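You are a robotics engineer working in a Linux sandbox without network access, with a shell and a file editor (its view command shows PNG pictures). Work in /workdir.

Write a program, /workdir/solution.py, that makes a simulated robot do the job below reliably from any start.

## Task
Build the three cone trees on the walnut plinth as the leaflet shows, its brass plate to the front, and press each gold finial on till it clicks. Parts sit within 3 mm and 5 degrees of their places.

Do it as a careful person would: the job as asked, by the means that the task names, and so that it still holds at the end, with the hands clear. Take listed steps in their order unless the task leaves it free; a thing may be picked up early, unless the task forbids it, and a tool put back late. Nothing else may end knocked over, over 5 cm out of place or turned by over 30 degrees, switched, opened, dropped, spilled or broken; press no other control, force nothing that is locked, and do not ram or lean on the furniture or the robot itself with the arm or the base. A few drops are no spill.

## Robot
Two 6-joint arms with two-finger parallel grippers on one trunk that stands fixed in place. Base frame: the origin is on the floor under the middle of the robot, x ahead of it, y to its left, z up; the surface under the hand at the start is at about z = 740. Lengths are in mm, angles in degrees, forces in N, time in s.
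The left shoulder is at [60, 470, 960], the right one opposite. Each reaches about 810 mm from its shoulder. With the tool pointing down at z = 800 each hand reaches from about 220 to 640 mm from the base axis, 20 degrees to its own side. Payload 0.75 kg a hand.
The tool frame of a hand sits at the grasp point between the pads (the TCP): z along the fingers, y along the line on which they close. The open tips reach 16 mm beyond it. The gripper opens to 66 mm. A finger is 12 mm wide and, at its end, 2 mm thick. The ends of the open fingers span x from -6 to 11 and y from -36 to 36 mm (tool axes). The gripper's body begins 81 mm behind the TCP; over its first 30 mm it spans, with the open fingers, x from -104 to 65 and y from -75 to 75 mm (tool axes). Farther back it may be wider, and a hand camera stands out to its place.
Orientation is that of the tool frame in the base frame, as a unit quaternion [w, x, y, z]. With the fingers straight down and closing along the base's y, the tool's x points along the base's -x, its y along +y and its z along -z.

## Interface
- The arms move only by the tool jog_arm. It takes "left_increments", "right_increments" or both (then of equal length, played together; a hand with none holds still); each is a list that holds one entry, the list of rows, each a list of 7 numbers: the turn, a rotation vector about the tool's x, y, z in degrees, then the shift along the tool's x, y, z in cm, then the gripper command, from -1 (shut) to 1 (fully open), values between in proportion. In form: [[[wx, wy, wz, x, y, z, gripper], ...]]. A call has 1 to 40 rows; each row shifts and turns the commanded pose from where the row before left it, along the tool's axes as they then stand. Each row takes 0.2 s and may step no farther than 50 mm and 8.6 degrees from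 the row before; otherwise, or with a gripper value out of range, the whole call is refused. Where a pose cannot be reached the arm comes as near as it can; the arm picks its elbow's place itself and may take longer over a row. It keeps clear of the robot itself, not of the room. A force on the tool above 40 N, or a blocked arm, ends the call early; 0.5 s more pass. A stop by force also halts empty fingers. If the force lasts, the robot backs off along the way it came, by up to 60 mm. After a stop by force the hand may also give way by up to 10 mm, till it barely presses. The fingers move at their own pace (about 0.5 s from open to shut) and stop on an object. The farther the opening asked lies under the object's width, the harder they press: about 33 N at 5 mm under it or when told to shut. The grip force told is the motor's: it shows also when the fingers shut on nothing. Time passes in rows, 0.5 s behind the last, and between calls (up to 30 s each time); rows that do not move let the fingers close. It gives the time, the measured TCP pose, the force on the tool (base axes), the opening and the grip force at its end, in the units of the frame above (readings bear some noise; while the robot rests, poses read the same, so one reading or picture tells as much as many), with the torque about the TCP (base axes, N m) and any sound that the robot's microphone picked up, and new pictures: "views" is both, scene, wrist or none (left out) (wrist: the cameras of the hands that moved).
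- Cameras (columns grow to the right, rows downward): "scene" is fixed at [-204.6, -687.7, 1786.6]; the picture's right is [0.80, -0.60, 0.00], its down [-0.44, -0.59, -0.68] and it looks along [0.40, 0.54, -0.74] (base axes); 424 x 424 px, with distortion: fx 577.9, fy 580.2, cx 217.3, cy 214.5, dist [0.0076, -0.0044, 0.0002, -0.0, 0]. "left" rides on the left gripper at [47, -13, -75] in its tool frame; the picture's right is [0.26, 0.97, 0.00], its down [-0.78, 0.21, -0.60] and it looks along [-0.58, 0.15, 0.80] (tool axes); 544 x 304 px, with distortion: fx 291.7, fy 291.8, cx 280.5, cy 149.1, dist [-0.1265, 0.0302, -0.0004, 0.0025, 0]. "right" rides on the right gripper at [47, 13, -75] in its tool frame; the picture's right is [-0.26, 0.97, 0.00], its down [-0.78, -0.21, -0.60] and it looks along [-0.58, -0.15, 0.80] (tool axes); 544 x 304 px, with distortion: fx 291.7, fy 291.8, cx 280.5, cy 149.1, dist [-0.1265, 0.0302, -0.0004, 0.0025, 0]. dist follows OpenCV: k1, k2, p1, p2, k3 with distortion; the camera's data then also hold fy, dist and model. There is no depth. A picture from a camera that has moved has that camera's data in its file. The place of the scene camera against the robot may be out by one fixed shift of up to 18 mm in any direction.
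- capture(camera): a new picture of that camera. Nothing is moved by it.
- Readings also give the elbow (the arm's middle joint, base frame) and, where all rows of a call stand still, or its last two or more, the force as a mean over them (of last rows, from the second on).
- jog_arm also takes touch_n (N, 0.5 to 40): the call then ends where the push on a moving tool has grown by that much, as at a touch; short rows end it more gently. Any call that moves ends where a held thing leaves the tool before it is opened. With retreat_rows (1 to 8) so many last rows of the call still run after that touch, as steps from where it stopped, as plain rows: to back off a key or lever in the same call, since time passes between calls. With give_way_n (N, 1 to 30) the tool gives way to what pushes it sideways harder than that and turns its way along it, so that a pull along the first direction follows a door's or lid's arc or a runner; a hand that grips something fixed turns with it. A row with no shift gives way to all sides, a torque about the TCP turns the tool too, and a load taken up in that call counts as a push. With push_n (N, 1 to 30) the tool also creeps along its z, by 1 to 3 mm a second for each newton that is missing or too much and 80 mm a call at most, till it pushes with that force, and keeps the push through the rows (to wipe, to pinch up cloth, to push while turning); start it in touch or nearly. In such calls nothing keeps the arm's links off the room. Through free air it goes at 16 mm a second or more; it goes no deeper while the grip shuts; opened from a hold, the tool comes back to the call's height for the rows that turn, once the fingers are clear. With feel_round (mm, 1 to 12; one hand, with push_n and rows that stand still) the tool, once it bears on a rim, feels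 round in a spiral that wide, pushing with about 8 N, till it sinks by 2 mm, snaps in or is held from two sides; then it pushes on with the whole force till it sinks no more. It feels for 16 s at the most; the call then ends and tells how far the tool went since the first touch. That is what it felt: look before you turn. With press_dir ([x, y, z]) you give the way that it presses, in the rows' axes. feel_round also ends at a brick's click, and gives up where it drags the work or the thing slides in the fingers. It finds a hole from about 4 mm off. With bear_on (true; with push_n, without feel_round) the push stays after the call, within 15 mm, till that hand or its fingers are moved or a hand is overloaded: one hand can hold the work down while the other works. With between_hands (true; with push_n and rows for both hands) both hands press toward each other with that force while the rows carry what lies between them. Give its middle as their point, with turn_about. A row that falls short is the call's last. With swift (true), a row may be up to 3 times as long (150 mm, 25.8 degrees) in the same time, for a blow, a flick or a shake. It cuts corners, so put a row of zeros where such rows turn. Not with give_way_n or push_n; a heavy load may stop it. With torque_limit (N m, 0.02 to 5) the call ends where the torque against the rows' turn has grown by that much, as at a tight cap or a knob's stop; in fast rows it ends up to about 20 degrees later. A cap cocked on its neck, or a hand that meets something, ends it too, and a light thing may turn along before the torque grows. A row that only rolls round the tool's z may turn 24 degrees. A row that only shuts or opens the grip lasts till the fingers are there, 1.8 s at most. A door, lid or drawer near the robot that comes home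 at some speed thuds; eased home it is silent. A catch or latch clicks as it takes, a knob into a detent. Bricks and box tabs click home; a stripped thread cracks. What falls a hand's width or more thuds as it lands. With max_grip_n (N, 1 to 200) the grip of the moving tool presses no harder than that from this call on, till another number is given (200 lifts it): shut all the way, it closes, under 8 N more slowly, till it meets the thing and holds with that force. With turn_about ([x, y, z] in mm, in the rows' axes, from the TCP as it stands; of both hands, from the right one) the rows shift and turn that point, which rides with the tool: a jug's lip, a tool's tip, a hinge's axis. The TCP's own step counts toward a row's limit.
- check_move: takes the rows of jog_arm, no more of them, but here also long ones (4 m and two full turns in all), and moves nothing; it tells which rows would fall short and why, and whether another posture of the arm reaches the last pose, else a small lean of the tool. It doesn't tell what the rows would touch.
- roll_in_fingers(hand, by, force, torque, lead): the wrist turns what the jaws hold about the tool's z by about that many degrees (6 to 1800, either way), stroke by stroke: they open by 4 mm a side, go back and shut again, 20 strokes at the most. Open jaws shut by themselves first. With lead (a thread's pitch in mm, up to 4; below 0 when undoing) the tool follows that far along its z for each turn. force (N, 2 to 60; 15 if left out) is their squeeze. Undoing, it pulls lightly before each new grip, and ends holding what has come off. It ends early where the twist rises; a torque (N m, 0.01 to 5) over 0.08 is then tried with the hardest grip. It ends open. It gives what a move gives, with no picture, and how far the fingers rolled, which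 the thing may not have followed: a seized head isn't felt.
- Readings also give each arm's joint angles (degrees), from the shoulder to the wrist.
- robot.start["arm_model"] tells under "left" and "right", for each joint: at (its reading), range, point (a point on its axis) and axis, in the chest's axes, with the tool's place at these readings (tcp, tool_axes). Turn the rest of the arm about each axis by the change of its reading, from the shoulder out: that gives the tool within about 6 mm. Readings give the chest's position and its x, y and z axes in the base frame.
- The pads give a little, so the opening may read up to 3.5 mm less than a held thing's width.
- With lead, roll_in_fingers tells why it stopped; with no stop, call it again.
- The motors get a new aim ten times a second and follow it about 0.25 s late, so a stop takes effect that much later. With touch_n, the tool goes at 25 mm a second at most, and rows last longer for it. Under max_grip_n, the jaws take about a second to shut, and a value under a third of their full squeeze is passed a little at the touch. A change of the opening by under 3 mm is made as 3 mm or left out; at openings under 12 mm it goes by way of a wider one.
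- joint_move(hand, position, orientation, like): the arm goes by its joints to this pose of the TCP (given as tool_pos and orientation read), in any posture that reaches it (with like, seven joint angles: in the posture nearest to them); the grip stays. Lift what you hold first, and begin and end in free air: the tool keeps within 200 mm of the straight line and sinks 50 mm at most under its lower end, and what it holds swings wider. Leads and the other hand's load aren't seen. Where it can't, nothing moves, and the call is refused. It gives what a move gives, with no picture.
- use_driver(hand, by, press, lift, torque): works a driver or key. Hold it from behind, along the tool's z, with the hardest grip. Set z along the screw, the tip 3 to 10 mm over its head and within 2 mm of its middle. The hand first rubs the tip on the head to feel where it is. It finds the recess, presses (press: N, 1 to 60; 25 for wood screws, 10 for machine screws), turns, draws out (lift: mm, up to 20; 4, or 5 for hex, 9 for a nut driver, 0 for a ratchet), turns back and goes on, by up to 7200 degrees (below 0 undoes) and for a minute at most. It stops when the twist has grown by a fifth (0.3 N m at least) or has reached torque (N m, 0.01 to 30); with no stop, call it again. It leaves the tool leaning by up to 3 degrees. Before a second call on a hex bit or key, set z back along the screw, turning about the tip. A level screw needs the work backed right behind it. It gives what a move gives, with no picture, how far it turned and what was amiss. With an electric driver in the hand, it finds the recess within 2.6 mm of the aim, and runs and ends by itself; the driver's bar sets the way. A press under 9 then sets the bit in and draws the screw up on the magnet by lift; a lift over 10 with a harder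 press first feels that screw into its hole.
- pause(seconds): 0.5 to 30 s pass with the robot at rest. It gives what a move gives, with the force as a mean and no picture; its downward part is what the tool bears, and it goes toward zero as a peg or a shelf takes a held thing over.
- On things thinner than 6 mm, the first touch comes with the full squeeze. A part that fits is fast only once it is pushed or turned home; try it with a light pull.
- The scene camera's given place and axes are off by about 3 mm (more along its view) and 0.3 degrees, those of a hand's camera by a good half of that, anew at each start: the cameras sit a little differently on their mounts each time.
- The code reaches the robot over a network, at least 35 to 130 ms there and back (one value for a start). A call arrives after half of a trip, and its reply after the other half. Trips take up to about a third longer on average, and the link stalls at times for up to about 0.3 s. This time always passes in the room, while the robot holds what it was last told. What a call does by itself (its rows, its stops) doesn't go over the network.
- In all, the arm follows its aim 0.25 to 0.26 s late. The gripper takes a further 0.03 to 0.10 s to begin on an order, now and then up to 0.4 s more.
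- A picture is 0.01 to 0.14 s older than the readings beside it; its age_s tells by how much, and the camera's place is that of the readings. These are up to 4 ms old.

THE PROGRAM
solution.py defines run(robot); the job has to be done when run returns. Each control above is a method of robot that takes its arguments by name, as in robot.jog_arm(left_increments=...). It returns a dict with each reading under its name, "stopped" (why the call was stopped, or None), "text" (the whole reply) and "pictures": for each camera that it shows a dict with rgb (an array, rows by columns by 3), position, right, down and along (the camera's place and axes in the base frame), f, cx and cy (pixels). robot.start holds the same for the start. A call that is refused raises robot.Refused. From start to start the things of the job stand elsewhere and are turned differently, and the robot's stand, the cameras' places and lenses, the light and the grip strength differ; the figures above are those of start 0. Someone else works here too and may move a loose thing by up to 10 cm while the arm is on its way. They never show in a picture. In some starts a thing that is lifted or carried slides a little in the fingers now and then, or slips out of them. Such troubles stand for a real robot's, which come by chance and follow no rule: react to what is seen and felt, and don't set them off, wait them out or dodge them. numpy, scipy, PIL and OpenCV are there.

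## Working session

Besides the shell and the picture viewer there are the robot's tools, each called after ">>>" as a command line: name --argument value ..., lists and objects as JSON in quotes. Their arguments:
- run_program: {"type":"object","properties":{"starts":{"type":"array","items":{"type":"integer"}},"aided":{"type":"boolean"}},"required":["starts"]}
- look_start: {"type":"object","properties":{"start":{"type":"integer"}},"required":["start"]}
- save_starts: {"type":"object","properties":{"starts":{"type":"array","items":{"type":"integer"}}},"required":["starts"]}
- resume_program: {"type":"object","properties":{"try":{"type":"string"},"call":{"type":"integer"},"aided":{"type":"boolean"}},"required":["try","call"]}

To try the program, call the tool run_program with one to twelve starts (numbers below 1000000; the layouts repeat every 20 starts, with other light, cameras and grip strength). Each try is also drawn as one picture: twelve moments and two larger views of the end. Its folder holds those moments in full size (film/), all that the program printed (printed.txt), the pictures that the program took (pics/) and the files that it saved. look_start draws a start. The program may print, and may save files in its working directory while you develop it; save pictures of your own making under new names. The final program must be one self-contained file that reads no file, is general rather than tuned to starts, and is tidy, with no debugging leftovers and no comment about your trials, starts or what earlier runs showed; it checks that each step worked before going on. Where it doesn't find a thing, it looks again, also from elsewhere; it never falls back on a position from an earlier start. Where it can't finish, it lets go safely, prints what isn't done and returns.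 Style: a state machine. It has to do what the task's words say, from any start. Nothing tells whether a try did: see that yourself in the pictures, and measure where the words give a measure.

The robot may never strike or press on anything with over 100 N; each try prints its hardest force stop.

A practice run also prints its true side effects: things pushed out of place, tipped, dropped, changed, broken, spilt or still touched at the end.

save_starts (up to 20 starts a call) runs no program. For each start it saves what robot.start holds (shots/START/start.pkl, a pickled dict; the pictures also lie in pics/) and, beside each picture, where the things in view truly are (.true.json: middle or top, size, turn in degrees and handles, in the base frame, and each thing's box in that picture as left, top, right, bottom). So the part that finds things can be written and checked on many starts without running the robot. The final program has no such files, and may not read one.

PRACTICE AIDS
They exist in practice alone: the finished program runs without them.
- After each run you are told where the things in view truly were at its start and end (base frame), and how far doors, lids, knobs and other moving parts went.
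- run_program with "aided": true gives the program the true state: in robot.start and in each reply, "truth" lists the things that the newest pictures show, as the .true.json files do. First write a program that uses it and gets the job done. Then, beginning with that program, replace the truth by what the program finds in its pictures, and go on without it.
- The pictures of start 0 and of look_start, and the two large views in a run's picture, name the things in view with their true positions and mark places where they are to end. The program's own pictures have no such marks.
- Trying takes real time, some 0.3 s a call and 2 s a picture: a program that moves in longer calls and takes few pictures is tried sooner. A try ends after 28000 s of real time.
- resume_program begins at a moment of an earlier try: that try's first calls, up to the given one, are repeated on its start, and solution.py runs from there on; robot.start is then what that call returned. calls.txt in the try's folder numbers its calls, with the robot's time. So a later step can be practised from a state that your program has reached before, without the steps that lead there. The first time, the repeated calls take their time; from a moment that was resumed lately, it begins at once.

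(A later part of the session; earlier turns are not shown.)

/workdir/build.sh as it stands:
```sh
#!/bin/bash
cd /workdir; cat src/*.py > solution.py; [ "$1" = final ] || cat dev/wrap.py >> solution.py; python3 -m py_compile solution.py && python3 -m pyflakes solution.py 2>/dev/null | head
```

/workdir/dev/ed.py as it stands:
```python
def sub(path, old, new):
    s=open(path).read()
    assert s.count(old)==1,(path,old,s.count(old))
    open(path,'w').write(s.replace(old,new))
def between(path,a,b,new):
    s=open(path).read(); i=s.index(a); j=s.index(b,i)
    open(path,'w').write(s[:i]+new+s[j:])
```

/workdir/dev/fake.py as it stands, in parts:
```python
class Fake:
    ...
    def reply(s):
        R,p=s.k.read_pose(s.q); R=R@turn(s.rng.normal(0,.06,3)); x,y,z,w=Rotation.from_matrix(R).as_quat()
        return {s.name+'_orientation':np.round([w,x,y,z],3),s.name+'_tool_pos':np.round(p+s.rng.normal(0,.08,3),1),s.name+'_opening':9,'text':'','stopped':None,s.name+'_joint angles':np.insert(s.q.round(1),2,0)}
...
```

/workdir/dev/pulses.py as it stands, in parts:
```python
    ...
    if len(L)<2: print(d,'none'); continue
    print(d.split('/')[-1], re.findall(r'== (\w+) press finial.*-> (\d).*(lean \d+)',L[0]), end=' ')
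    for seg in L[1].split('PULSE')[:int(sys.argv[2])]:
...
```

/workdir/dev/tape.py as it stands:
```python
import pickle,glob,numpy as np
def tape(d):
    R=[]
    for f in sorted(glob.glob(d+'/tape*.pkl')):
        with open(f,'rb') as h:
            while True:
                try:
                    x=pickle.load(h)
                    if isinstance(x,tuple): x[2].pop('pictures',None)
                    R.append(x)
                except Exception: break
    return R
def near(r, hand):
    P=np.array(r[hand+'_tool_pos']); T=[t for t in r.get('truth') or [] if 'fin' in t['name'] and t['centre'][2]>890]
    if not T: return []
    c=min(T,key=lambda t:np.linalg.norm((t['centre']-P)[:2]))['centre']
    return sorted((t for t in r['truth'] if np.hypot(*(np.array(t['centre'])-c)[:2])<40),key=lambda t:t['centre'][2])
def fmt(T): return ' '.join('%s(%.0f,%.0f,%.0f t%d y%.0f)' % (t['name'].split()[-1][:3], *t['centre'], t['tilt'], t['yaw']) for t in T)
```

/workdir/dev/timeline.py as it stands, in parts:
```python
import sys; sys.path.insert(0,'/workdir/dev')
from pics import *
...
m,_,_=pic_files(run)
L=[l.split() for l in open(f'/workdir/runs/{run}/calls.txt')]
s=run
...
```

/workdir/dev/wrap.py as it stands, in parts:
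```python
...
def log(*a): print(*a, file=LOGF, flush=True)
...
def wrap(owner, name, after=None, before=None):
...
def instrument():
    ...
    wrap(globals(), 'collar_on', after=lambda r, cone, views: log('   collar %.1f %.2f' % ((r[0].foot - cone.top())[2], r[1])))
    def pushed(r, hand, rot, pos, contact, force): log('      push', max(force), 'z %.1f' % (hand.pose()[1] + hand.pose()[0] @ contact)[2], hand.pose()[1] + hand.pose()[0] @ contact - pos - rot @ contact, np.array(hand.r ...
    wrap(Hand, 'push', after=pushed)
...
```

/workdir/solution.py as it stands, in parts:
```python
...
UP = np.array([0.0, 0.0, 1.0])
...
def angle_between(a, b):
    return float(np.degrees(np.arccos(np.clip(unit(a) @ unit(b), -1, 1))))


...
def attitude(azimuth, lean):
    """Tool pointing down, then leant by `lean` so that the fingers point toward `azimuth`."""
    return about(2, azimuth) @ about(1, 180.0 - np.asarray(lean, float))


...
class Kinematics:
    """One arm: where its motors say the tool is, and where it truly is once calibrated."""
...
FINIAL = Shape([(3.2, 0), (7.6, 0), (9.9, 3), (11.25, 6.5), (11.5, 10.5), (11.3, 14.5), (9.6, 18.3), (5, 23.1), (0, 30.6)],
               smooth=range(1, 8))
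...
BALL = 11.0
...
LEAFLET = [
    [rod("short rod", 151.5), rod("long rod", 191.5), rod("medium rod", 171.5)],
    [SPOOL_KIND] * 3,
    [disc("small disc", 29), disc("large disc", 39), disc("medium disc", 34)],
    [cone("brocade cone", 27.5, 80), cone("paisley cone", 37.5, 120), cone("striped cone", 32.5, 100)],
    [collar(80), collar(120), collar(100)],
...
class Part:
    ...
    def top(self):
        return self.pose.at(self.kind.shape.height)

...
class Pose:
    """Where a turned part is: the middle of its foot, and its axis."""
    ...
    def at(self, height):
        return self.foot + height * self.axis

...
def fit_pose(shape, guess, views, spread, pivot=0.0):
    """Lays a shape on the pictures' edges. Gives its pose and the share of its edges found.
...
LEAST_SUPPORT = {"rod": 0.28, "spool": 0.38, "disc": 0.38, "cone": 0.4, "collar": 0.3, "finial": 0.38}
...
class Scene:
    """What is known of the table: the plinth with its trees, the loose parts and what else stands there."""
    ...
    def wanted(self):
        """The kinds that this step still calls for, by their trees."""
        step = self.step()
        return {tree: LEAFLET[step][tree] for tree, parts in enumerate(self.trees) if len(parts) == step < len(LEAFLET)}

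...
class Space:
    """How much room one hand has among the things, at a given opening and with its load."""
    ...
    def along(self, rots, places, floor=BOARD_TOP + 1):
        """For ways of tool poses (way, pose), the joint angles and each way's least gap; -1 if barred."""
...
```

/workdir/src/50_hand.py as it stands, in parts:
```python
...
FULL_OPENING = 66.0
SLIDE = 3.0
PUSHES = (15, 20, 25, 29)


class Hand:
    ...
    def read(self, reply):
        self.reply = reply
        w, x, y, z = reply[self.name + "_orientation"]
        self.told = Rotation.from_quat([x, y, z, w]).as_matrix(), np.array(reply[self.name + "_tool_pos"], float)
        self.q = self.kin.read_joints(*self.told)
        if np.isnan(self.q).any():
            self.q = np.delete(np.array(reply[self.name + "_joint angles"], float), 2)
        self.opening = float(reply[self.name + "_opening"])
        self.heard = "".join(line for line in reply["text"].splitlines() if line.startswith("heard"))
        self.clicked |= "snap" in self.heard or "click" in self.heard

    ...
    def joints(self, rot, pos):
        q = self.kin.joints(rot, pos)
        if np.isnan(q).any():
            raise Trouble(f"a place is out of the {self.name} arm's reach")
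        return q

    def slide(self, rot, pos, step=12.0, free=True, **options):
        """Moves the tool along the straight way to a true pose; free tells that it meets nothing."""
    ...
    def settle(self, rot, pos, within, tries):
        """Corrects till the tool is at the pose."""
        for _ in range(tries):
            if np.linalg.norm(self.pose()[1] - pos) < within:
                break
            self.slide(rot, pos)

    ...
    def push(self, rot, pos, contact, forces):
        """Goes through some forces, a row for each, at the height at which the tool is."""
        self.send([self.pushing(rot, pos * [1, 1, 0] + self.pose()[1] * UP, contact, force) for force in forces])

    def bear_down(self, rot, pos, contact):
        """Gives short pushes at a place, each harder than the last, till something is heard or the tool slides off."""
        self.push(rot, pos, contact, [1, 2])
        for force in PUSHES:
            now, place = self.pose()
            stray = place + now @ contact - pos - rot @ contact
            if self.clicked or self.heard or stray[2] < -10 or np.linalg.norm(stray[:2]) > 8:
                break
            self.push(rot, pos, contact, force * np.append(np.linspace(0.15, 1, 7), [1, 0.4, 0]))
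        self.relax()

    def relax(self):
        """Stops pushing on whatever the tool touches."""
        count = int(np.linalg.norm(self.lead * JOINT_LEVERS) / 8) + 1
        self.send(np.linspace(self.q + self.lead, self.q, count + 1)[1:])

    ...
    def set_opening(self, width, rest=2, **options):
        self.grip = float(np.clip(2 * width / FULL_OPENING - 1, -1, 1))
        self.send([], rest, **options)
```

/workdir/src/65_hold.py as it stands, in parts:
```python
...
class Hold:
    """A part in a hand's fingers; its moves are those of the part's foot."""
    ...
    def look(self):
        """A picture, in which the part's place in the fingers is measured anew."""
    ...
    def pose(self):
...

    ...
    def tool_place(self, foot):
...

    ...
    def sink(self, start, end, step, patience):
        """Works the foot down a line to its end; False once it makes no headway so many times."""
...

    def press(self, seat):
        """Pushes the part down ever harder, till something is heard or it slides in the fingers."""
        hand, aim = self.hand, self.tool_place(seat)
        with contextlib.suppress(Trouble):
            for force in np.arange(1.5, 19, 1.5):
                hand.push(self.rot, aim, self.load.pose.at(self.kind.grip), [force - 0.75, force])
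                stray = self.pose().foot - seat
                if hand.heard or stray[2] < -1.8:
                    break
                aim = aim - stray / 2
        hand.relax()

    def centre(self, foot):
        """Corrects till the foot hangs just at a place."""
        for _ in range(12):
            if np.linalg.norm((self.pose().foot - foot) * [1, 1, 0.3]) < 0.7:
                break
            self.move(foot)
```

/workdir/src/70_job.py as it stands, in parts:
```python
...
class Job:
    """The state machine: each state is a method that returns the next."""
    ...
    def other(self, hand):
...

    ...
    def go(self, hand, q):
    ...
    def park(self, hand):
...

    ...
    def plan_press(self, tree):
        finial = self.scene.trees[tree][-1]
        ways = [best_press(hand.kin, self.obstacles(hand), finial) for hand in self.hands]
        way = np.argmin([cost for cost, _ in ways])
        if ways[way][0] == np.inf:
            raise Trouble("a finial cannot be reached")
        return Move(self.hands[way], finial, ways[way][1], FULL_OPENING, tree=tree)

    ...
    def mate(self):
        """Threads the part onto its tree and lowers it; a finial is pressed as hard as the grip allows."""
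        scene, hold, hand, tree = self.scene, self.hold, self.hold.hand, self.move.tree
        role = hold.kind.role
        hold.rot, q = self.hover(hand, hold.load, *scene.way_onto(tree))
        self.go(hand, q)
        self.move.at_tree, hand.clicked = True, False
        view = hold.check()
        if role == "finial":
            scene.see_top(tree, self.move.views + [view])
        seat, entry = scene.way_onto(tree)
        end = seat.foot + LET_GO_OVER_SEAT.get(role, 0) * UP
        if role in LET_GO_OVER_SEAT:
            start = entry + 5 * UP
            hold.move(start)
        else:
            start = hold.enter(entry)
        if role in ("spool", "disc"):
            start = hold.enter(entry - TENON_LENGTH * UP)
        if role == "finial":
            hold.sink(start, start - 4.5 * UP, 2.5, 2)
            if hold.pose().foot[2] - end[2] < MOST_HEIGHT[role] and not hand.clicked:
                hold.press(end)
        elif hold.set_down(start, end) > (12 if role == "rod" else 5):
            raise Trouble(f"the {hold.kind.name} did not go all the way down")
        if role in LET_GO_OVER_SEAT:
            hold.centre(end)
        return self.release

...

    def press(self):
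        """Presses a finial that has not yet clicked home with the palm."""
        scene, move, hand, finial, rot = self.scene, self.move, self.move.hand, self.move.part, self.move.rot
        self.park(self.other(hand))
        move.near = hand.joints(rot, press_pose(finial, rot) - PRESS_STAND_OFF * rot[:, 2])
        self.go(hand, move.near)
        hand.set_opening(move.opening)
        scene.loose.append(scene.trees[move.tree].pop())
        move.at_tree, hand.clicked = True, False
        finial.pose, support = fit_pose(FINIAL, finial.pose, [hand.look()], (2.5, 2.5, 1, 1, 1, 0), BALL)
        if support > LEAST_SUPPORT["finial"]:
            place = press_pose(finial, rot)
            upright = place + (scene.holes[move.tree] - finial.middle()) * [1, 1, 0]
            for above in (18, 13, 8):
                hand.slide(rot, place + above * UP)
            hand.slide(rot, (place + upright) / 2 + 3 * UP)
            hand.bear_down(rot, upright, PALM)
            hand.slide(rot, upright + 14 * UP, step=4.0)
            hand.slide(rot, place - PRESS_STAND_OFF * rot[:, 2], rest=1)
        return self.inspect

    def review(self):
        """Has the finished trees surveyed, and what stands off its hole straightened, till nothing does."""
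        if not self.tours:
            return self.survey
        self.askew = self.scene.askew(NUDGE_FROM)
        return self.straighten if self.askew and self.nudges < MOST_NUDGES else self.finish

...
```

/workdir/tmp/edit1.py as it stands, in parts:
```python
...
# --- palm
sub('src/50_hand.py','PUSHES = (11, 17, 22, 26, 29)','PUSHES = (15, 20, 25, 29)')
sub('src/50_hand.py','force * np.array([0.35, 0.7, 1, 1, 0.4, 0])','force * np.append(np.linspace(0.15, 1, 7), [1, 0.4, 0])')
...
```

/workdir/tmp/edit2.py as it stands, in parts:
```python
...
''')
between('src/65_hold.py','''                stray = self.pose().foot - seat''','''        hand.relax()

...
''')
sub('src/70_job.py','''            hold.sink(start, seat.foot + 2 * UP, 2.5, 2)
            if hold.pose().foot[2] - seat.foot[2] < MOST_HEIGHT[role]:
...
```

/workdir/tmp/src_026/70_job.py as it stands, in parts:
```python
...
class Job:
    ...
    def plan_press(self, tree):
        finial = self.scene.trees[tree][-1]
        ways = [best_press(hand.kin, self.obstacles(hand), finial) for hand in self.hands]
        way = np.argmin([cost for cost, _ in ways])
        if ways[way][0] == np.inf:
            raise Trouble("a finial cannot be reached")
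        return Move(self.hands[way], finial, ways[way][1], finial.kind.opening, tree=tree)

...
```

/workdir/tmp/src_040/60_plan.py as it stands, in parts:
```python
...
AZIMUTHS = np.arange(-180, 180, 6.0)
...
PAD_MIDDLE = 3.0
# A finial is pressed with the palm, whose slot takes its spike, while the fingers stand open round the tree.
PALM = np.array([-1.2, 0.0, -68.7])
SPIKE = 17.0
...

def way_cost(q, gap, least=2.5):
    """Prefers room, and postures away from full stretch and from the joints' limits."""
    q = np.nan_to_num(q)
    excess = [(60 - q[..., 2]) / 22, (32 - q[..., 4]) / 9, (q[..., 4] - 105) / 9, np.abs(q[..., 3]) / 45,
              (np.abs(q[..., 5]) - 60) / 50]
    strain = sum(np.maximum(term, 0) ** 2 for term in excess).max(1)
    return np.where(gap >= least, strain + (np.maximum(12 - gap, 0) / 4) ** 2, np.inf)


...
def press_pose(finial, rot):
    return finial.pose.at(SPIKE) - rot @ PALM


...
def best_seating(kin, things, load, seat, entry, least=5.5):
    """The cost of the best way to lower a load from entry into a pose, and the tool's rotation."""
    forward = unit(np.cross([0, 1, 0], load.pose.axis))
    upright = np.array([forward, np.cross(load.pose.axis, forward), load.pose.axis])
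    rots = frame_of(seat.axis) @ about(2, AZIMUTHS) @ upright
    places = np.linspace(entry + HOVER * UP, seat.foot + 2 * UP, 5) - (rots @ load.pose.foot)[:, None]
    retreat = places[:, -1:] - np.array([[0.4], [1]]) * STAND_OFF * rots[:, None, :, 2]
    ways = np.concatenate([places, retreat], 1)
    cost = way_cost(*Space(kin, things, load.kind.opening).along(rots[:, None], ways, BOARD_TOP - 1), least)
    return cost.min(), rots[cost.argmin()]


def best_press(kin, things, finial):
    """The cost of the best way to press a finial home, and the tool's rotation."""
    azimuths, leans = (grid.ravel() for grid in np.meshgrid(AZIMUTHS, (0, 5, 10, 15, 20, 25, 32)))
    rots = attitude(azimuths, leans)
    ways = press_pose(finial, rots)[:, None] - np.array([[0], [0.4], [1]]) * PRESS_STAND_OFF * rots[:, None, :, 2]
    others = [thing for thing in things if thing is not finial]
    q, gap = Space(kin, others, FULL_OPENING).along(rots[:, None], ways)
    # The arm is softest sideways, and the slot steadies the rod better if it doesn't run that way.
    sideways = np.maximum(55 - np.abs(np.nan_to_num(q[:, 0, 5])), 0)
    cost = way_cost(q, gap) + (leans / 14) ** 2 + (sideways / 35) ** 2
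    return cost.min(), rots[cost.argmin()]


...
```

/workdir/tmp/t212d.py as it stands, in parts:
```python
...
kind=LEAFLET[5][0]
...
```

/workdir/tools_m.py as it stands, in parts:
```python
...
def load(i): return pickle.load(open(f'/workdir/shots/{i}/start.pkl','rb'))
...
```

```bash
cd /workdir && for s in 52 61 70 76 43; do echo "== $s"; awk '/\] press$/{p=1} /\] (choose|inspect|survey|finish)$/{p=0} /== .*press/{print} p' runs/026_start$s/log.txt | grep -v "go \|fit " | cut -c1-110 | head -34; done | head -130
```

```text
== 52
   == right press finial [ 354.9 -112.9  894.6] tilt 1 -> 0 None lean 1 q [ 51.2  24.6  83.6  -1.6  70.7 -54.2
[782 t1034 c77] press
      push 1.5 z 932.3 [-2.3 -1.  -2.9] [-2.5 -5.   0. ] 16.2
      push 3.0 z 931.6 [-1.   0.4 -0.7] [2.8 3.4 6.2] 16.5
      !! 792 None ['heard: snap']
      push 4.5 z 930.5 [-1.3 -0.1 -1.1] [ 0.4 -0.5  6.5] 16.0
   == right press finial [350.4  -7.3 933.9] tilt 1 -> 1 None lean 6 q [58.3 37.8 53.6 -1.4 82.4 -5.1]
[821 t1088 c80] press
      push 1.5 z 973.0 [-1.7 -0.2 -1.8] [11.8 16.9  4.7] 16.2
      push 3.0 z 971.8 [-1.4 -0.6 -1.2] [ 9.6 15.   3.4] 16.5
      push 4.5 z 972.2 [-1.7 -0.2  0.5] [4.9 7.8 1.5] 15.8
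      push 6.0 z 971.5 [-2.  -0.2 -0.8] [ 9.6 14.   5.9] 16.0
      push 7.5 z 971.5 [-1.8 -0.9  0.1] [0.  1.  1.2] 16.0
      push 9.0 z 971.5 [-1.8 -0.9 -0. ] [1.3 2.6 1.7] 16.0
      push 10.5 z 971.7 [-2.5 -2.3  0.1] [ -6.7 -10.9  -2.3] 16.0
      push 12.0 z 972.9 [-2.5 -2.3  1.2] [-6.  -8.4 -2.2] 15.5
      push 13.5 z 972.4 [-2.2 -2.3 -0.5] [ -8.3 -14.4  -4.6] 15.5
      push 15.0 z 972.1 [-1.5 -1.6 -0.3] [ -7.4 -12.5  -1.4] 15.8
      push 16.5 z 971.8 [-0.7  0.2 -0.2] [-3.4 -5.7  2.4] 16.0
      push 18.0 z 971.3 [-0.6  0.3 -0.5] [-4.6 -8.5  3.2] 16.2
      push 19.5 z 971.2 [-0.7  0.5 -0.1] [0.4 1.1 7.7] 16.2
      push 21.0 z 970.5 [-0.6  0.4 -0.7] [ 1.7  4.3 11.4] 16.8
      !! 843 None ['heard: snap']
      push 22.5 z 967.8 [-1.6 -0.5 -2.8] [-1.2 -1.9 10.9] 17.5
   == left press finial [354.7  97.8 914.4] tilt 0 -> 2 None lean 0 q [51.2 25.9 77.3  0.4 75.6 56.8]
[874 t1156 c82] press
      push 1.5 z 951.7 [-1.3 -0.4 -2. ] [ 2.5 -2.6  5.8] 16.5
      push 3.0 z 951.3 [-0.2 -0.7 -0.4] [ 2.9 -2.7  8.9] 15.5
      push 4.5 z 951.2 [-1.3 -1.2 -0.1] [ 3.7 -4.2 11.2] 15.5
      push 6.0 z 950.8 [-2.   0.3 -0.5] [-3.7  3.   7.3] 15.8
      push 7.5 z 950.7 [-1.7  0.1 -0. ] [-0.8  0.2 10.2] 15.8
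      !! 888 None ['heard: snap']
      push 9.0 z 951.5 [-1.3  0.5  0.8] [-0.6  2.1 22.4] 13.0
== 61
   == right press finial [ 417.5 -211.3  894.8] tilt 0 -> 0 None lean 0 q [33.5 21.1 89.2  3.8 73.8 59.7]
[774 t1034 c72] press
      push 1.5 z 932.8 [ 0.  -0.9 -2.5] [0.3 0.7 3.1] 15.8
      push 3.0 z 931.8 [ 0.  -0.8 -1.1] [ 3.3  2.  10.2] 16.6
      push 4.5 z 931.5 [ 0.  -0.6 -0.3] [ 3.7  2.6 11.2] 16.6
      push 6.0 z 930.8 [ 0.4  0.  -0.7] [ 6.7  5.5 16.8] 16.9
      push 7.5 z 930.8 [ 1.  -0.5 -0. ] [ 5.3  3.9 16.2] 16.9
      push 9.0 z 930.8 [ 0.7 -0.8 -0. ] [ 0.5  0.  14.4] 16.9
      !! 788 None ['heard: snap']
      push 10.5 z 929.9 [ 0.1 -1.6 -0.9] [ 3.9  2.3 17. ] 16.9
   == right press finial [414.2  -6.4 915.2] tilt 1 -> 2 None lean 10 q [50.4 44.5 45.4  4.2 84.1 -1.4]
[817 t1090 c75] press
      push 1.5 z 954.7 [-1.2 -1.4 -1.1] [12.4 16.   1.5] 15.8
      push 3.0 z 954.4 [-0.2 -1.2 -0.3] [10.3 13.6  1.4] 15.8
      push 4.5 z 952.4 [-1.5 -2.3 -2. ] [12.4 14.5  4.4] 16.2
      push 6.0 z 952.2 [ 0.  -1.7 -0.2] [7.9 9.5 2.2] 16.2
      push 7.5 z 952.0 [-0.5 -2.8 -0.2] [-0.7 -1.5  1.9] 16.6
      push 9.0 z 952.1 [-0.7 -2.8  0.1] [2.2 1.8 3. ] 16.6
      push 10.5 z 952.4 [-0.7 -2.3  0.3] [-6.6 -9.1  0. ] 16.6
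      push 12.0 z 953.4 [-0.8 -1.4  1. ] [-10.3 -13.6  -4.6] 15.8
      push 13.5 z 953.3 [-1.1 -1.2 -0.1] [-2.9 -3.3  1.4] 15.8
      push 15.0 z 952.9 [-1.1 -1.2 -0.4] [-3.2 -4.   1.9] 15.8
      push 16.5 z 951.8 [-1.1 -1.2 -1. ] [ -9.  -12.7   0.9] 16.6
      push 18.0 z 950.3 [-2.3 -0.2 -1.6] [-7.7 -9.6  4. ] 17.6
      push 19.5 z 948.3 [-1.  -0.4 -1.9] [ 8.1 10.2 14.1] 18.4
      push 21.0 z 948.2 [-0.7 -0.1 -0.1] [ 6.4  9.1 16.8] 18.4
      push 22.5 z 947.6 [-1.4 -0.7 -0.5] [ 8.1  9.6 18.3] 18.4
      push 24.0 z 947.7 [-1.8 -1.5  0. ] [-3.6 -4.8 12.9] 18.4
      push 25.5 z 947.7 [-1.9 -1.7  0. ] [-6.2 -9.1 12.9] 18.4
      push 27.0 z 947.5 [-0.7 -2.4 -0.2] [ -7.5 -10.1  12.6] 18.7
      push 28.5 z 947.4 [-0.6 -1.5 -0. ] [ 3.6  5.4 19.3] 18.7
      !! 844 stopped in row 1 (right hand): the held thing left the tool; the commanded pose is now the measur
      push 30.0 z 920.3 [ -4.2  -4.7 -27.1] [-8.8 -9.5 -2.4] 16.9
   == left press finial [416.1  -0.6 916.2] tilt 2 -> 2 None lean 10 q [54.6 45.2 44.2 -2.7 80.2 -1.9]
== 70
   == left press finial [403.8  41.1 934.9] tilt 2 -> 1 None lean 5 q [51.5 39.2 50.9 -0.2 84.  -2.7]
[873 t1188 c88] press
      push 1.5 z 972.5 [-1.  -0.1 -1.7] [ 12.8 -15.5   3.7] 16.0
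      push 3.0 z 972.1 [-1.   0.5 -0.4] [ 11.8 -14.4   4.4] 16.4
      push 4.5 z 972.0 [-1.3  0.7 -0.1] [ 3.  -3.7  1.1] 16.4
      push 6.0 z 972.9 [-1.4  0.3  0.9] [ 2.6 -3.1  2.6] 14.4
      push 7.5 z 973.1 [-1.8  1.2  0.2] [-2.   3.1 -0.8] 14.4
      push 9.0 z 977.7 [-1.9  1.3  4.6] [-9.2 11.9 -4.9] 17.2
      push 10.5 z 979.9 [-2.1  1.6  2.2] [-10.   12.7  -4.8] 17.2
      push 12.0 z 981.3 [-1.   1.8  1.4] [-10.9  13.7  -4.5] 17.2
      push 13.5 z 980.7 [-1.1  1.6 -0.6] [-9.2 12.  -3.6] 17.2
      push 15.0 z 977.6 [ 0.3  1.1 -3.1] [-10.8  14.5  -4.9] 17.2
      push 16.5 z 971.3 [-0.2  0.8 -6.3] [ 5.1 -6.   5.2] 17.2
      !! 893 None ['heard: snap']
      push 18.0 z 970.6 [-1.3  0.3 -0.7] [-3.7  5.8  3.4] 16.4
   == right press finial [405.7 -64.  893.8] tilt 0 -> 0 None lean 0 q [ 50.8  40.   57.5  -2.9  82.2 -60.5]
[927 t1262 c92] press
      push 1.5 z 931.1 [-0.2 -1.  -3.5] [-1.1 -1.5  5.7] 16.8
      push 3.0 z 930.7 [ 0.  -0.4 -0.4] [ 7.5  9.  12.7] 16.8
      !! 937 None ['heard: snap']
      push 4.5 z 929.5 [ 0.2 -0.3 -1.2] [1.7 1.4 9.1] 16.8
   == left press finial [403.7 144.  914.4] tilt 1 -> 2 None lean 1 q [ 44.1  26.   77.4  -0.4  75.8 -58.1]
[967 t1315 c94] press
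      push 1.5 z 954.1 [ 0.2  0.3 -1.4] [ 1.6 -0.7  3.8] 16.0
      push 3.0 z 952.1 [-0.9  0.3 -2.1] [ 1.4 -2.3  4.3] 16.4
      push 4.5 z 950.2 [-0.9  0.3 -1.9] [ 0.5 -0.2  8.1] 17.6
      push 6.0 z 948.8 [ 0.2 -0.4 -1.3] [ 6.2 -4.9 13.4] 18.0
      push 7.5 z 947.1 [-0.1 -0.4 -1.7] [ 7.5 -6.9 16.8] 18.8
      push 9.0 z 947.1 [-0.2 -0.4 -0. ] [ 4.  -5.  17.1] 18.8
      !! 982 None ['heard: snap']
      push 10.5 z 946.0 [-1.   0.3 -1.1] [ 6.  -5.5 18.4] 18.8
== 76
   == right press finial [357.1 -65.7 894.2] tilt 0 -> 0 None lean 0 q [ 54.1  32.9  70.   -1.6  78.6 -59.7]
[871 t1213 c93] press
      push 1.5 z 931.9 [-0.4 -1.  -2.1] [2.2 2.3 4.5] 16.3
      push 3.0 z 930.2 [ 0.4  0.3 -1.7] [-1.8 -0.7  7.7] 16.6
      push 4.5 z 930.0 [ 0.6  0.6 -0.2] [-0.9 -0.2 10.7] 16.8
      push 6.0 z 930.0 [ 0.7 -0.1 -0. ] [-3.1 -3.1  9.3] 16.8
      push 7.5 z 930.1 [ 1.2 -0.6  0.1] [-0.8 -1.4 11.2] 16.8
      !! 884 None ['heard: snap']
      push 9.0 z 929.0 [ 1.  -1.  -1.1] [-1.4 -4.9 10.8] 16.9
   == left press finial [354.3  40.8 934.1] tilt 2 -> 1 None lean 2 q [56.3 35.6 57.1 -2.  86.8 60.7]
[915 t1270 c96] press
      push 1.5 z 973.1 [-0.2  1.2 -0.7] [  9.8 -14.1   1.1] 15.9
      push 3.0 z 972.8 [-1.6 -0.4 -0.2] [  7.1 -11.3   2.1] 15.9
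      push 4.5 z 971.0 [-1.  -0.2 -1.8] [  9.5 -13.4   4.2] 16.1
      push 6.0 z 969.6 [-0.7 -0.2 -1.4] [-0.3  0.6  7.3] 16.8
      push 7.5 z 966.7 [-1.  -0.2 -2.9] [ 1.7 -2.4 13.2] 18.4
      push 9.0 z 966.4 [-0.9 -0.3 -0.3] [-0.5  0.5 12. ] 18.6
      push 10.5 z 965.4 [-1.  -0.3 -1. ] [ 3.  -5.8 16.6] 19.2
      !! 931 None ['heard: snap']
      push 12.0 z 963.2 [-1.3 -0.2 -2.2] [-3.1  5.4 13.7] 19.7
   == left press finial [353.9 146.3 915. ] tilt 1 -> 2 None lean 1 q [ 49.3  18.9  88.4  -2.   72.3 -54.3]
[966 t1354 c99] press
      push 1.5 z 953.6 [ 0.2  0.  -3. ] [ 0.1 -1.1  3.4] 15.7
      push 3.0 z 950.2 [-0.8  0.7 -3.4] [-2.   0.7  4. ] 16.3
      push 4.5 z 949.0 [-0.2  0.1 -1.2] [ 4.  -4.4 13. ] 17.2
      !! 978 None ['heard: snap']
      push 6.0 z 947.8 [-0.1  0.2 -1.2] [ 2.5 -3.9 13.8] 17.3
== 43
```

```bash
cd /workdir
cat > dev/drift.py <<'EOF'
import sys,re; sys.path.insert(0,'/workdir/dev')
from tape import *
np.set_printoptions(precision=1,suppress=True,linewidth=200)
for run in sys.argv[1:]:
    d='/workdir/runs/'+run; R=tape(d); L=open(d+'/log.txt').read().split('\n')
    for i,l in enumerate(L):
        if l.startswith('   == '): hand=l.split()[1]; head=l
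        if l.startswith('      push') and not L[i-1].startswith('      push') and L[i-1].startswith('      sink'):
            n=int(L[i-1].split()[1]); k=0; print(run,hand,re.search(r'-> \d',head)[0],re.search(r'lean \d+',head)[0],np.array(R[n][2][hand+'_joint angles']))
            for l2 in L[i:]:
                if l2.startswith('['): break
                if not l2.startswith('      push'): continue
                k+=1; r=R[n+k][2]; T=near(r,hand)
                print('  ',re.sub(r' +',' ',re.sub(r'z \S+','',l2.strip()[5:])),'|',fmt([t for t in T if 'fin' in t['name'] or 'disc' in t['name']]))
EOF
python3 dev/drift.py 047_start128 047_start125 047_start129 | cut -c1-150
```

```text
047_start128 right -> 2 lean 45 [ 58.4  33.5   0.   76.1  28.3  28.9 -38.6]
   1.5 [-2.5 2. 2.3] [-3.3 -2. 5.5] 22.1 | dis(355,94,818 t0 y-41) fin(354,95,929 t0 y169)
   3.0 [-2.9 2.9 2.9] [-0.3 1.5 10.2] 22.1 | dis(355,94,818 t0 y-41) fin(355,95,928 t0 y169)
   4.5 [-2.3 2.1 3.8] [ 1.9 3.4 12.6] 22.1 | dis(356,94,818 t0 y-41) fin(356,93,928 t0 y169)
   6.0 [-2.4 1.5 4.4] [ 5.2 8.4 14. ] 22.1 | dis(356,94,818 t0 y-41) fin(356,92,928 t1 y170)
   7.5 [-2.6 -0.5 3.4] [ 3.2 3.5 13.7] 22.1 | dis(356,93,818 t1 y-41) fin(356,91,928 t1 y170)
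   9.0 [-2.1 -2.6 2.7] [ 2.3 1.7 14.9] 22.1 | dis(356,93,818 t1 y-41) fin(357,90,928 t1 y170)
   10.5 [-2.9 -6. -8.5] [-4.4 -5.9 10.5] 19.2 | dis(355,91,818 t2 y-42) fin(355,87,930 t3 y-179)
047_start128 right -> 0 lean 10 [50.5 18.   0.  95.   0.6 55.2 -3.3]
   1.5 [-0.8 0.9 0.7] [1.8 1.3 6. ] 21.1 | dis(355,-116,818 t0 y-8) fin(354,-116,909 t0 y-93)
   3.0 [-1.3 1. 0.9] [-0.4 -2.3 5.9] 21.1 | dis(355,-116,818 t0 y-8) fin(354,-116,908 t0 y-92)
   4.5 [-3.3 0.8 0.5] [-3.2 -3.3 9. ] 21.1 | dis(355,-117,818 t1 y-8) fin(353,-117,908 t1 y-91)
   6.0 [-3. 0.2 0.5] [-3. -2.2 9.8] 21.1 | dis(355,-116,818 t0 y-8) fin(354,-117,908 t1 y-91)
   7.5 [-3.5 0.1 0.3] [-1.2 -0.5 12.8] 21.1 | dis(355,-116,818 t0 y-8) fin(354,-117,908 t1 y-91)
   9.0 [-3.5 -0.9 0. ] [-1.7 -2.7 12.7] 21.1 | dis(355,-116,818 t0 y-8) fin(355,-118,908 t1 y-90)
   10.5 [-4. -1.4 -0.9] [-0.1 0.9 14.9] 21.1 | dis(355,-116,818 t0 y-8) fin(355,-118,908 t1 y-89)
   12.0 [-5.2 -3.3 -5.1] [-3.9 -4.4 12.6] 21.1 | dis(355,-117,818 t1 y-8) fin(353,-119,908 t1 y-89)
047_start128 right -> 1 lean 35 [57.1 17.8  0.  93.5  3.  33.  -4.4]
   1.5 [-0.5 0. 1.2] [-0.7 -1. 5.2] 21.8 | dis(356,-11,818 t0 y36) fin(355,-12,949 t0 y-174)
   3.0 [-1.6 0.2 1.5] [-0.9 -2.9 7.5] 21.8 | dis(356,-11,818 t0 y36) fin(354,-12,948 t0 y-174)
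   4.5 [-2.3 0.1 1.9] [ 1.3 2.4 10.9] 21.8 | dis(356,-11,818 t0 y36) fin(354,-12,948 t0 y-174)
   6.0 [-3.2 -0.8 1.9] [-0.6 -1.7 11. ] 22.1 | dis(355,-12,818 t1 y36) fin(354,-13,948 t1 y-174)
   7.5 [-4.7 -2.1 1.6] [-4.2 -6.3 11.7] 21.8 | dis(355,-12,818 t1 y36) fin(353,-14,948 t1 y-174)
   9.0 [-4.8 -2. 0.2] [-4.2 -5.9 12.7] 21.8 | dis(355,-11,818 t0 y36) fin(354,-13,948 t1 y-174)
   10.5 [-4.7 -2.8 -3.6] [-0.2 -0.5 14.6] 21.6 | dis(355,-11,818 t0 y36) fin(355,-14,948 t1 y-175)
047_start125 right -> 1 lean 18 [60.2 37.5  0.  56.2 -1.5 68.4 -0.2]
   1.5 [1. 1.5 1.2] [ 3.9 8. 11.1] 21.8 | dis(355,39,818 t0 y-61) fin(356,40,948 t0 y-95)
   3.0 [1.6 0.1 1.7] [ 3.3 5.1 10.9] 21.8 | dis(355,39,818 t0 y-61) fin(356,38,948 t0 y-95)
   4.5 [ 1.5 -1.3 0.5] [ 5.4 9.4 13.9] 21.4 | dis(355,39,818 t1 y-61) fin(356,37,948 t1 y-86)
   6.0 [ 1.8 -2.3 0.1] [ 5.3 8.3 15.4] 21.1 | dis(355,39,818 t1 y-61) fin(355,37,948 t1 y-86)
   7.5 [ 1.2 -4.1 -0.3] [ -5.5 -10. 8.7] 21.1 | dis(355,39,818 t1 y-61) fin(355,36,948 t0 y-86)
   9.0 [ 1.1 -5.4 -0.7] [ 1.6 2.9 14.2] 21.1 | dis(355,39,818 t1 y-61) fin(355,36,948 t0 y-86)
   10.5 [ 0.6 -5.4 -1.1] [ -5.3 -10.9 12.4] 21.1 | dis(355,39,818 t0 y-61) fin(355,38,948 t0 y-86)
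   12.0 [ 0.2 -6. -1.6] [-4.2 -7. 14.3] 21.1 | dis(355,39,818 t0 y-61) fin(355,38,948 t0 y-86)
   13.5 [-0.3 -6.9 -9.9] [-2.8 -2.8 12.5] 20.8 | dis(355,39,818 t0 y-61) fin(355,38,948 t3 y-84)
047_start125 right -> 2 lean 45 [64.2 42.6  0.  59.9  0.9 33.8 -3.5]
   1.5 [0.5 0.9 1.8] [-3.7 -4.9 6.1] 22.1 | dis(355,40,818 t0 y-61) fin(355,40,948 t0 y-85)
   3.0 [0.6 0.8 2.5] [ 5.7 12.4 11.7] 22.1 | dis(355,40,818 t0 y-61) fin(355,40,948 t0 y-85)
   4.5 [ 0.4 -0.4 2.3] [ 1.6 4.6 10.9] 22.1 | dis(355,40,818 t0 y-61) fin(355,40,948 t0 y-85)
047_start125 right -> 0 lean 10 [53.6 25.6  0.  82.4  0.  62.9 -7.1]
   1.5 [-0.6 -0.5 1.8] [0.2 0.3 4.5] 21.9 | dis(355,40,818 t0 y-61) fin(355,40,948 t0 y-85)
   3.0 [-0.7 -0.9 2.6] [-1.4 -2.4 6.1] 21.9 | dis(355,40,818 t0 y-61) fin(355,40,948 t0 y-85)
   4.5 [-0.8 -1.2 3.3] [-3.8 -4.3 7.8] 21.9 | dis(355,40,818 t0 y-61) fin(355,40,948 t0 y-85)
   6.0 [-0.1 -1.7 3.9] [-0.6 -0.3 11.5] 21.9 | dis(355,40,818 t0 y-61) fin(355,40,948 t0 y-85)
   7.5 [ 0.2 -2.3 4.3] [-0.8 -1.8 11.3] 21.9 | dis(355,40,818 t0 y-61) fin(355,40,948 t0 y-85)
   9.0 [ 0.3 -3.1 4.6] [-0.4 -1.2 12.9] 21.8 | dis(355,40,818 t0 y-61) fin(355,40,948 t0 y-85)
   10.5 [ 0.3 -4.3 1.1] [ 1.3 0. 12.7] 21.1 | dis(355,40,818 t0 y-61) fin(355,40,948 t0 y-85)
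047_start129 right -> 0 lean 18 [ 52.2  35.    0.   68.5   1.2  59.8 -13.6]
   1.5 [1.4 0.7 0.7] [-1.1 -0.1 6.9] 21.2 | 
   3.0 [2. 1.5 0.8] [ 4.3 4.6 11. ] 21.2 | 
   4.5 [2. 1. 0.5] [ 7.6 9.9 13.4] 21.2 | 
   6.0 [ 1.1 -0.4 -0.8] [1.1 2.6 9.7] 21.2 | 
047_start129 right -> 1 lean 35 [58.2 41.6  0.  54.3 -0.1 49.6 -7.2]
   1.5 [0.9 0.1 0.8] [3.9 7.2 9.3] 21.2 | dis(406,89,818 t0 y100) fin(406,88,949 t0 y27)
   3.0 [ 0.9 -0.7 1.3] [ -6.5 -10.6 5. ] 21.2 | dis(406,89,818 t0 y100) fin(406,87,948 t0 y27)
   4.5 [ 1.2 -1.2 1.7] [-1.3 -1.6 7. ] 21.2 | dis(406,89,818 t0 y100) fin(406,87,948 t0 y27)
   6.0 [ 2. -2.7 1.5] [-4.9 -8.2 10.7] 21.2 | dis(406,88,818 t0 y100) fin(406,86,948 t0 y27)
   7.5 [ 2.5 -3.8 1.6] [ 3.5 3.6 14.7] 21.2 | dis(406,88,818 t0 y100) fin(406,86,948 t0 y26)
   9.0 [ 1.4 -5.5 1.5] [-4.5 -8.6 13.7] 21.2 | dis(406,88,818 t1 y100) fin(405,85,948 t1 y26)
   10.5 [ 1.7 -6.2 1.4] [ -8. -11.9 12.3] 21.2 | dis(406,88,818 t0 y100) fin(405,86,948 t1 y25)
   12.0 [ 1.3 -7.1 1. ] [ 2. 0.5 18.2] 21.2 | dis(406,88,818 t0 y100) fin(405,86,948 t1 y25)
   13.5 [ -0.5 -8.8 -10.5] [ 2.9 1.8 13.8] 19.1 | dis(405,88,818 t1 y100) fin(403,85,949 t7 y25)
047_start129 left -> 2 lean 25 [ 39.3   5.4   0.  112.6  -2.2  35.6   6.3]
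   1.5 [ 0.9 -0.1 1. ] [ 1.6 -0.3 6.3] 21.2 | dis(407,89,818 t0 y100) fin(410,89,948 t1 y28)
   3.0 [-0. 0.7 0.1] [ 2.3 -2.4 6.5] 21.2 | dis(407,89,818 t0 y100) fin(410,89,948 t1 y28)
```

```bash
cd /workdir && cp -r src tmp/src_048 && cat dev/ed.py; ls dev; diff <(sed -n '/^def run(robot):/,$p' runs/044_start100/solution.py | sed -n '/print(.built/,$p') dev/expU.py | cut -c1-220 | head -60
```

```text
def sub(path, old, new):
    s=open(path).read()
    assert s.count(old)==1,(path,old,s.count(old))
    open(path,'w').write(s.replace(old,new))
def between(path,a,b,new):
    s=open(path).read(); i=s.index(a); j=s.index(b,i)
    open(path,'w').write(s[:i]+new+s[j:])
an1.py
an2.py
an3.py
an4.py
an5.py
bare.py
base.py
coneoff.py
drift.py
e1.py
e10.py
e11.py
e12.py
e13.py
e14.py
e15.py
e2.py
e3.py
e4.py
e5.py
e6.py
e7.py
e9.py
ed.py
endcheck.py
expA.py
expB.py
expC.py
expG.py
expP.py
expQ.py
expR.py
expS.py
expT.py
expU.py
expV.py
expW.py
fake.py
fallen.py
final.py
finalviews.py
geo.py
held.py
lean.py
lib.py
mk.sh
mk_samples.py
mkreplay.py
one.py
opt.py
pecks.py
pics.py
presses.py
pulses.py
ramps.py
rp.py
slides.py
slides2.py
stiff.py
sumlog.py
survey_opt.py
sv.py
t1.py
t10.py
t11.py
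t12.py
t13.py
t14.py
t15.py
t16.py
t17.py
t18.py
t19.py
t2.py
t20.py
t21.py
t22.py
t23.py
t24.py
t25.py
t26.py
t27.py
t28.py
t29.py
t3.py
t30.py
t31.py
t32.py
t33.py
t34.py
t35.py
t4.py
t40.py
t41.py
t42.py
t43.py
t44.py
t45.py
t46.py
t47.py
t48.py
t49.py
t5.py
t50.py
t51.py
t52.py
t53.py
t54.py
t55.py
t56.py
t57.py
t58.py
t6.py
t60.py
t61.py
t62.py
t63.py
t64.py
t65.py
t7.py
t70.py
t8.py
t9.py
tape.py
timeline.py
wrap.py
x4.py
1,12d0
<     print('built', [len(t) for t in s.trees] if s else None, 'calls', DEV['rec'].n, 'cpu %.0f' % time.process_time(), 'MB', __import__('resource').getrusage(0).ru_maxrss // 1024)
< STEPS = [LEAFLET[0], LEAFLET[5]]
< def _wanted(s):
<     step = s.step(); return {t: STEPS[step][t] for t, p in enumerate(s.trees) if len(p) == step < 2}
< def _way(s, tree):
<     hole, parts = s.holes[tree], s.trees[tree]
<     return Pose(hole + STEPS[min(len(parts), 1)][tree].seat * UP), parts[0].top() if parts else hole
< Scene.wanted, Scene.way_onto = _wanted, _way
< _choose = Job.choose
< def choose(j): return _choose(j) if j.scene.wanted() else j.finish
< Job.choose = choose
< Job.report = lambda j: None
```

```bash
cd /workdir && python3 - <<'EOF'
exec(open('dev/ed.py').read())
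between('src/60_plan.py',"# A finial is pressed with the palm","\n\ndef way_cost",
'''# To push harder than friction allows, the fingertips pinch a finial's ball above its widest part.
PINCHED_BALL = np.array([3.5, 0.0, 24.5])
PINCH_OPENING = 11.0
OVER_PINCH = 24.0
''')
sub('src/60_plan.py',"finial.pose.at(SPIKE) - rot @ PALM","finial.pose.at(BALL) - rot @ PINCHED_BALL")
between('src/60_plan.py',"    azimuths, leans = (grid.ravel()","    return cost.min(), rots[cost.argmin()]\n\n\ndef vantages",
'''    azimuths, leans = (grid.ravel() for grid in np.meshgrid(AZIMUTHS, np.arange(0, 25, 3)))
    rots = attitude(azimuths, leans)
    ways = press_pose(finial, rots)[:, None] + np.outer([0, OVER_PINCH], UP)
    others = [thing for thing in things if thing is not finial]
    cost = way_cost(*Space(kin, others, finial.kind.opening).along(rots[:, None], ways)) + (leans / 9) ** 2
''')
between('src/50_hand.py',"    def bear_down","    def relax","")
sub('src/50_hand.py',"PUSHES = (15, 20, 25, 29)\n","")
between('src/65_hold.py',"    def press","    def centre",
'''    def press(self, seat, hardest, slack):
        """Pushes the part down ever harder, till something is heard or the fingers slide down it by slack."""
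        hand, aim = self.hand, self.tool_place(seat)
        with contextlib.suppress(Trouble):
            for forces in np.linspace(0, hardest, 25)[1:].reshape(-1, 2):
                hand.push(self.rot, aim, self.load.pose.at(self.kind.grip), forces)
                stray = self.pose().foot - seat
                if hand.heard or stray[2] < -slack:
                    break
                aim = aim - stray / 2
        hand.relax()

''')
sub('src/70_job.py',"hold.press(end)","hold.press(end, 18, 1.8)")
between('src/70_job.py',"    def press(self)","    def review",
'''    def press(self):
        """Pinches a finial that has not yet clicked from above, and presses it home."""
        scene, move, hand, finial, rot = self.scene, self.move, self.move.hand, self.move.part, self.move.rot
        self.park(self.other(hand))
        move.near = hand.joints(rot, press_pose(finial, rot) + OVER_PINCH * UP)
        self.go(hand, move.near)
        hand.set_opening(move.opening)
        scene.loose.append(scene.trees[move.tree].pop())
        move.at_tree, hand.clicked = True, False
        finial.pose, support = fit_pose(FINIAL, finial.pose, [hand.look()], (2.5, 2.5, 1, 1, 1, 0), BALL)
        if support > LEAST_SUPPORT["finial"]:
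            place = press_pose(finial, rot)
            for above in (12, 6, 2, 0):
                hand.slide(rot, place + above * UP)
            hand.settle(rot, place, 1.0, 5)
            hand.set_opening(PINCH_OPENING, rest=4, max_grip_n=finial.kind.force)
            if not hand.clicked:
                Hold(hand, finial).press(scene.holes[move.tree] * [1, 1, 0] + finial.pose.foot * UP, 29, 5.0)
            hand.set_opening(move.opening, rest=3)
            hand.slide(rot, place + OVER_PINCH * UP, rest=1)
        return self.inspect

''')
sub('src/70_job.py',"ways[way][1], FULL_OPENING, tree=tree)","ways[way][1], finial.kind.opening, tree=tree)")
sub('dev/wrap.py',"np.array(hand.reply[hand.name + '_force']), hand.opening)","np.array(hand.reply[hand.name + '_force']), hand.opening, hand.reply[hand.name + '_grasp_force'])")
EOF
cat > dev/expX.py <<'EOF'
# every finial goes through the pinch press
_press = Hold.press
def press(h, seat, hardest, slack):
    if hardest > 20: return _press(h, seat, hardest, slack)
    h.sink(h.pose().foot * [1, 1, 0] + (seat[2] + 5) * UP, seat + 2 * UP, 2.5, 2)
Hold.press = press
EOF
cat > dev/expX_bare.py <<'EOF'
STEPS = [LEAFLET[0], LEAFLET[5]]
def _wanted(s):
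    step = s.step(); return {t: STEPS[step][t] for t, p in enumerate(s.trees) if len(p) == step < 2}
def _way(s, tree):
    hole, parts = s.holes[tree], s.trees[tree]
    return Pose(hole + STEPS[min(len(parts), 1)][tree].seat * UP), parts[0].top() if parts else hole
Scene.wanted, Scene.way_onto = _wanted, _way
Scene.see_trees = lambda s, plan: None
_choose = Job.choose
def choose(j):
    for tree, parts in enumerate(j.scene.trees):
        if len(parts) == 2 and tree not in j.scene.clicked and j.presses[tree] < 3:
            j.presses[tree] += 1; j.move = j.plan_press(tree); return j.press
    return _choose(j) if j.scene.wanted() else j.finish
Job.choose = choose
Job.report = lambda j: print(j.presses, j.scene.clicked)
# after the click, go on to the full force to see what the pinch can bear
_press2 = Hold.press
def press2(h, seat, hardest, slack):
    _press2(h, seat, hardest, slack)
    if hardest > 20 and h.hand.clicked and h.hand.opening > 14: log('   AGAIN'); _press2(h, seat - UP, hardest, slack)
Hold.press = press2
EOF
./build.sh && cat dev/expX.py dev/expX_bare.py >> solution.py && python3 -m pyflakes solution.py | head
cat > dev/t80.py <<'EOF'
exec(''.join(open(f).read() for f in sorted(__import__('glob').glob('/workdir/src/*.py'))))
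np.set_printoptions(precision=0,suppress=True)
for x,y0 in ((355,-10),(355,40),(355,90),(405,-110),(405,-10),(405,40),(405,90),(455,-10)):
    s=''
    for t in range(3):
        k=LEAFLET[5][t]; f=Part(k,Pose([x,y0+105*(t-1),774+k.seat]))
        w=[(best_press(kin,[],f),kin) for kin in (Kinematics(1),Kinematics(-1))]
        (c,r),kin=min(w,key=lambda a:a[0][0]); s+=f" | {kin.side} c{c:.1f} lean {angle_between(-r[:,2],UP):.0f} {kin.joints(r,press_pose(f,r))}"
    print(x,y0,s)
EOF
python3 dev/t80.py
```

```text
355 -10  | 1 c0.0 lean 0 [50. 24. 82. -0. 74.  2.] | 1 c0.7 lean 6 [57. 37. 53.  0. 84. -3.] | -1 c0.0 lean 0 [52. 26. 74.  0. 79. -2.]
355 40  | 1 c0.0 lean 0 [54. 32. 68.  0. 79. -0.] | -1 c0.2 lean 3 [56. 33. 59. -0. 85.  2.] | -1 c0.0 lean 0 [48. 19. 86.  0. 75. -0.]
355 90  | 1 c0.2 lean 3 [57. 39. 56.  0. 82. -3.] | -1 c0.0 lean 0 [52. 26. 70.  0. 83. -2.] | -1 c0.0 lean 0 [43. 12. 96. -0. 72.  1.]
405 -110  | 1 c0.0 lean 0 [36. 18. 91. -0. 71.  0.] | 1 c0.0 lean 0 [46. 30. 64. -0. 86. 58.] | 1 c1.8 lean 9 [53. 43. 46.  0. 82. -1.]
405 -10  | 1 c0.0 lean 0 [46. 31. 71.  0. 79. -2.] | 1 c2.1 lean 9 [53. 42. 44.  0. 85. -1.] | -1 c0.0 lean 0 [ 48.  33.  63.   0.  84. -60.]
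405 40  | 1 c0.1 lean 0 [49. 39. 56. -0. 85. 61.] | -1 c0.9 lean 6 [51. 38. 51.  0. 85. -3.] | -1 c0.0 lean 0 [43. 26. 75. -0. 79.  1.]
405 90  | 1 c1.1 lean 6 [53. 44. 47.  0. 83. -1.] | -1 c0.1 lean 0 [ 48.  33.  58.   0.  88. -60.] | -1 c0.0 lean 0 [39. 19. 86. -0. 75.  3.]
455 -10  | 1 c0.1 lean 0 [ 42.  39.  57.   0.  85. -60.] | 1 c4.4 lean 15 [49. 45. 40. -0. 81.  1.] | -1 c0.5 lean 3 [44. 39. 52. -0. 86.  2.]
python3.13: No module named pyflakes
```

```bash
cd /workdir && python3 - <<'EOF'
exec(open('dev/ed.py').read())
sub('src/60_plan.py',"    cost = way_cost(*Space(kin, others, finial.kind.opening).along(rots[:, None], ways)) + (leans / 9) ** 2\n",
"    q, gap = Space(kin, others, finial.kind.opening).along(rots[:, None], ways)\n    cost = way_cost(q, gap) + (leans / 9) ** 2 + np.nan_to_num(q[:, 0, 5] / 60) ** 2\n")
EOF
./build.sh && cat dev/expX.py dev/expX_bare.py >> solution.py && python3 -m py_compile solution.py && python3 dev/t80.py | cut -c1-170
```

```text
355 -10  | 1 c0.0 lean 0 [50. 24. 82. -0. 74.  2.] | 1 c0.7 lean 6 [57. 37. 53.  0. 84. -3.] | -1 c0.0 lean 0 [52. 26. 74.  0. 79. -2.]
355 40  | 1 c0.0 lean 0 [54. 32. 68.  0. 79. -0.] | -1 c0.2 lean 3 [56. 33. 59. -0. 85.  2.] | -1 c0.0 lean 0 [48. 19. 86.  0. 75. -0.]
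355 90  | 1 c0.2 lean 3 [57. 39. 56.  0. 82. -3.] | -1 c0.0 lean 0 [52. 26. 70.  0. 83. -2.] | -1 c0.0 lean 0 [43. 12. 96. -0. 72.  1.]
405 -110  | 1 c0.0 lean 0 [36. 18. 91. -0. 71.  0.] | 1 c0.0 lean 0 [46. 30. 64.  0. 86. -2.] | 1 c1.8 lean 9 [53. 43. 46.  0. 82. -1.]
405 -10  | 1 c0.0 lean 0 [46. 31. 71.  0. 79. -2.] | 1 c2.1 lean 9 [53. 42. 44.  0. 85. -1.] | -1 c0.0 lean 0 [47. 33. 62.  0. 84. -1.]
405 40  | 1 c0.1 lean 3 [50. 36. 61. -0. 80.  2.] | -1 c0.9 lean 6 [51. 38. 51.  0. 85. -3.] | -1 c0.0 lean 0 [43. 26. 75. -0. 79.  1.]
405 90  | 1 c1.1 lean 6 [53. 44. 47.  0. 83. -1.] | -1 c0.1 lean 0 [48. 34. 58.  0. 89. -0.] | -1 c0.0 lean 0 [39. 19. 86. -0. 75.  3.]
455 -10  | 1 c0.1 lean 3 [42. 36. 61.  0. 80. -0.] | 1 c4.4 lean 15 [49. 45. 40. -0. 81.  1.] | -1 c0.5 lean 3 [44. 39. 52. -0. 86.  2.]
```

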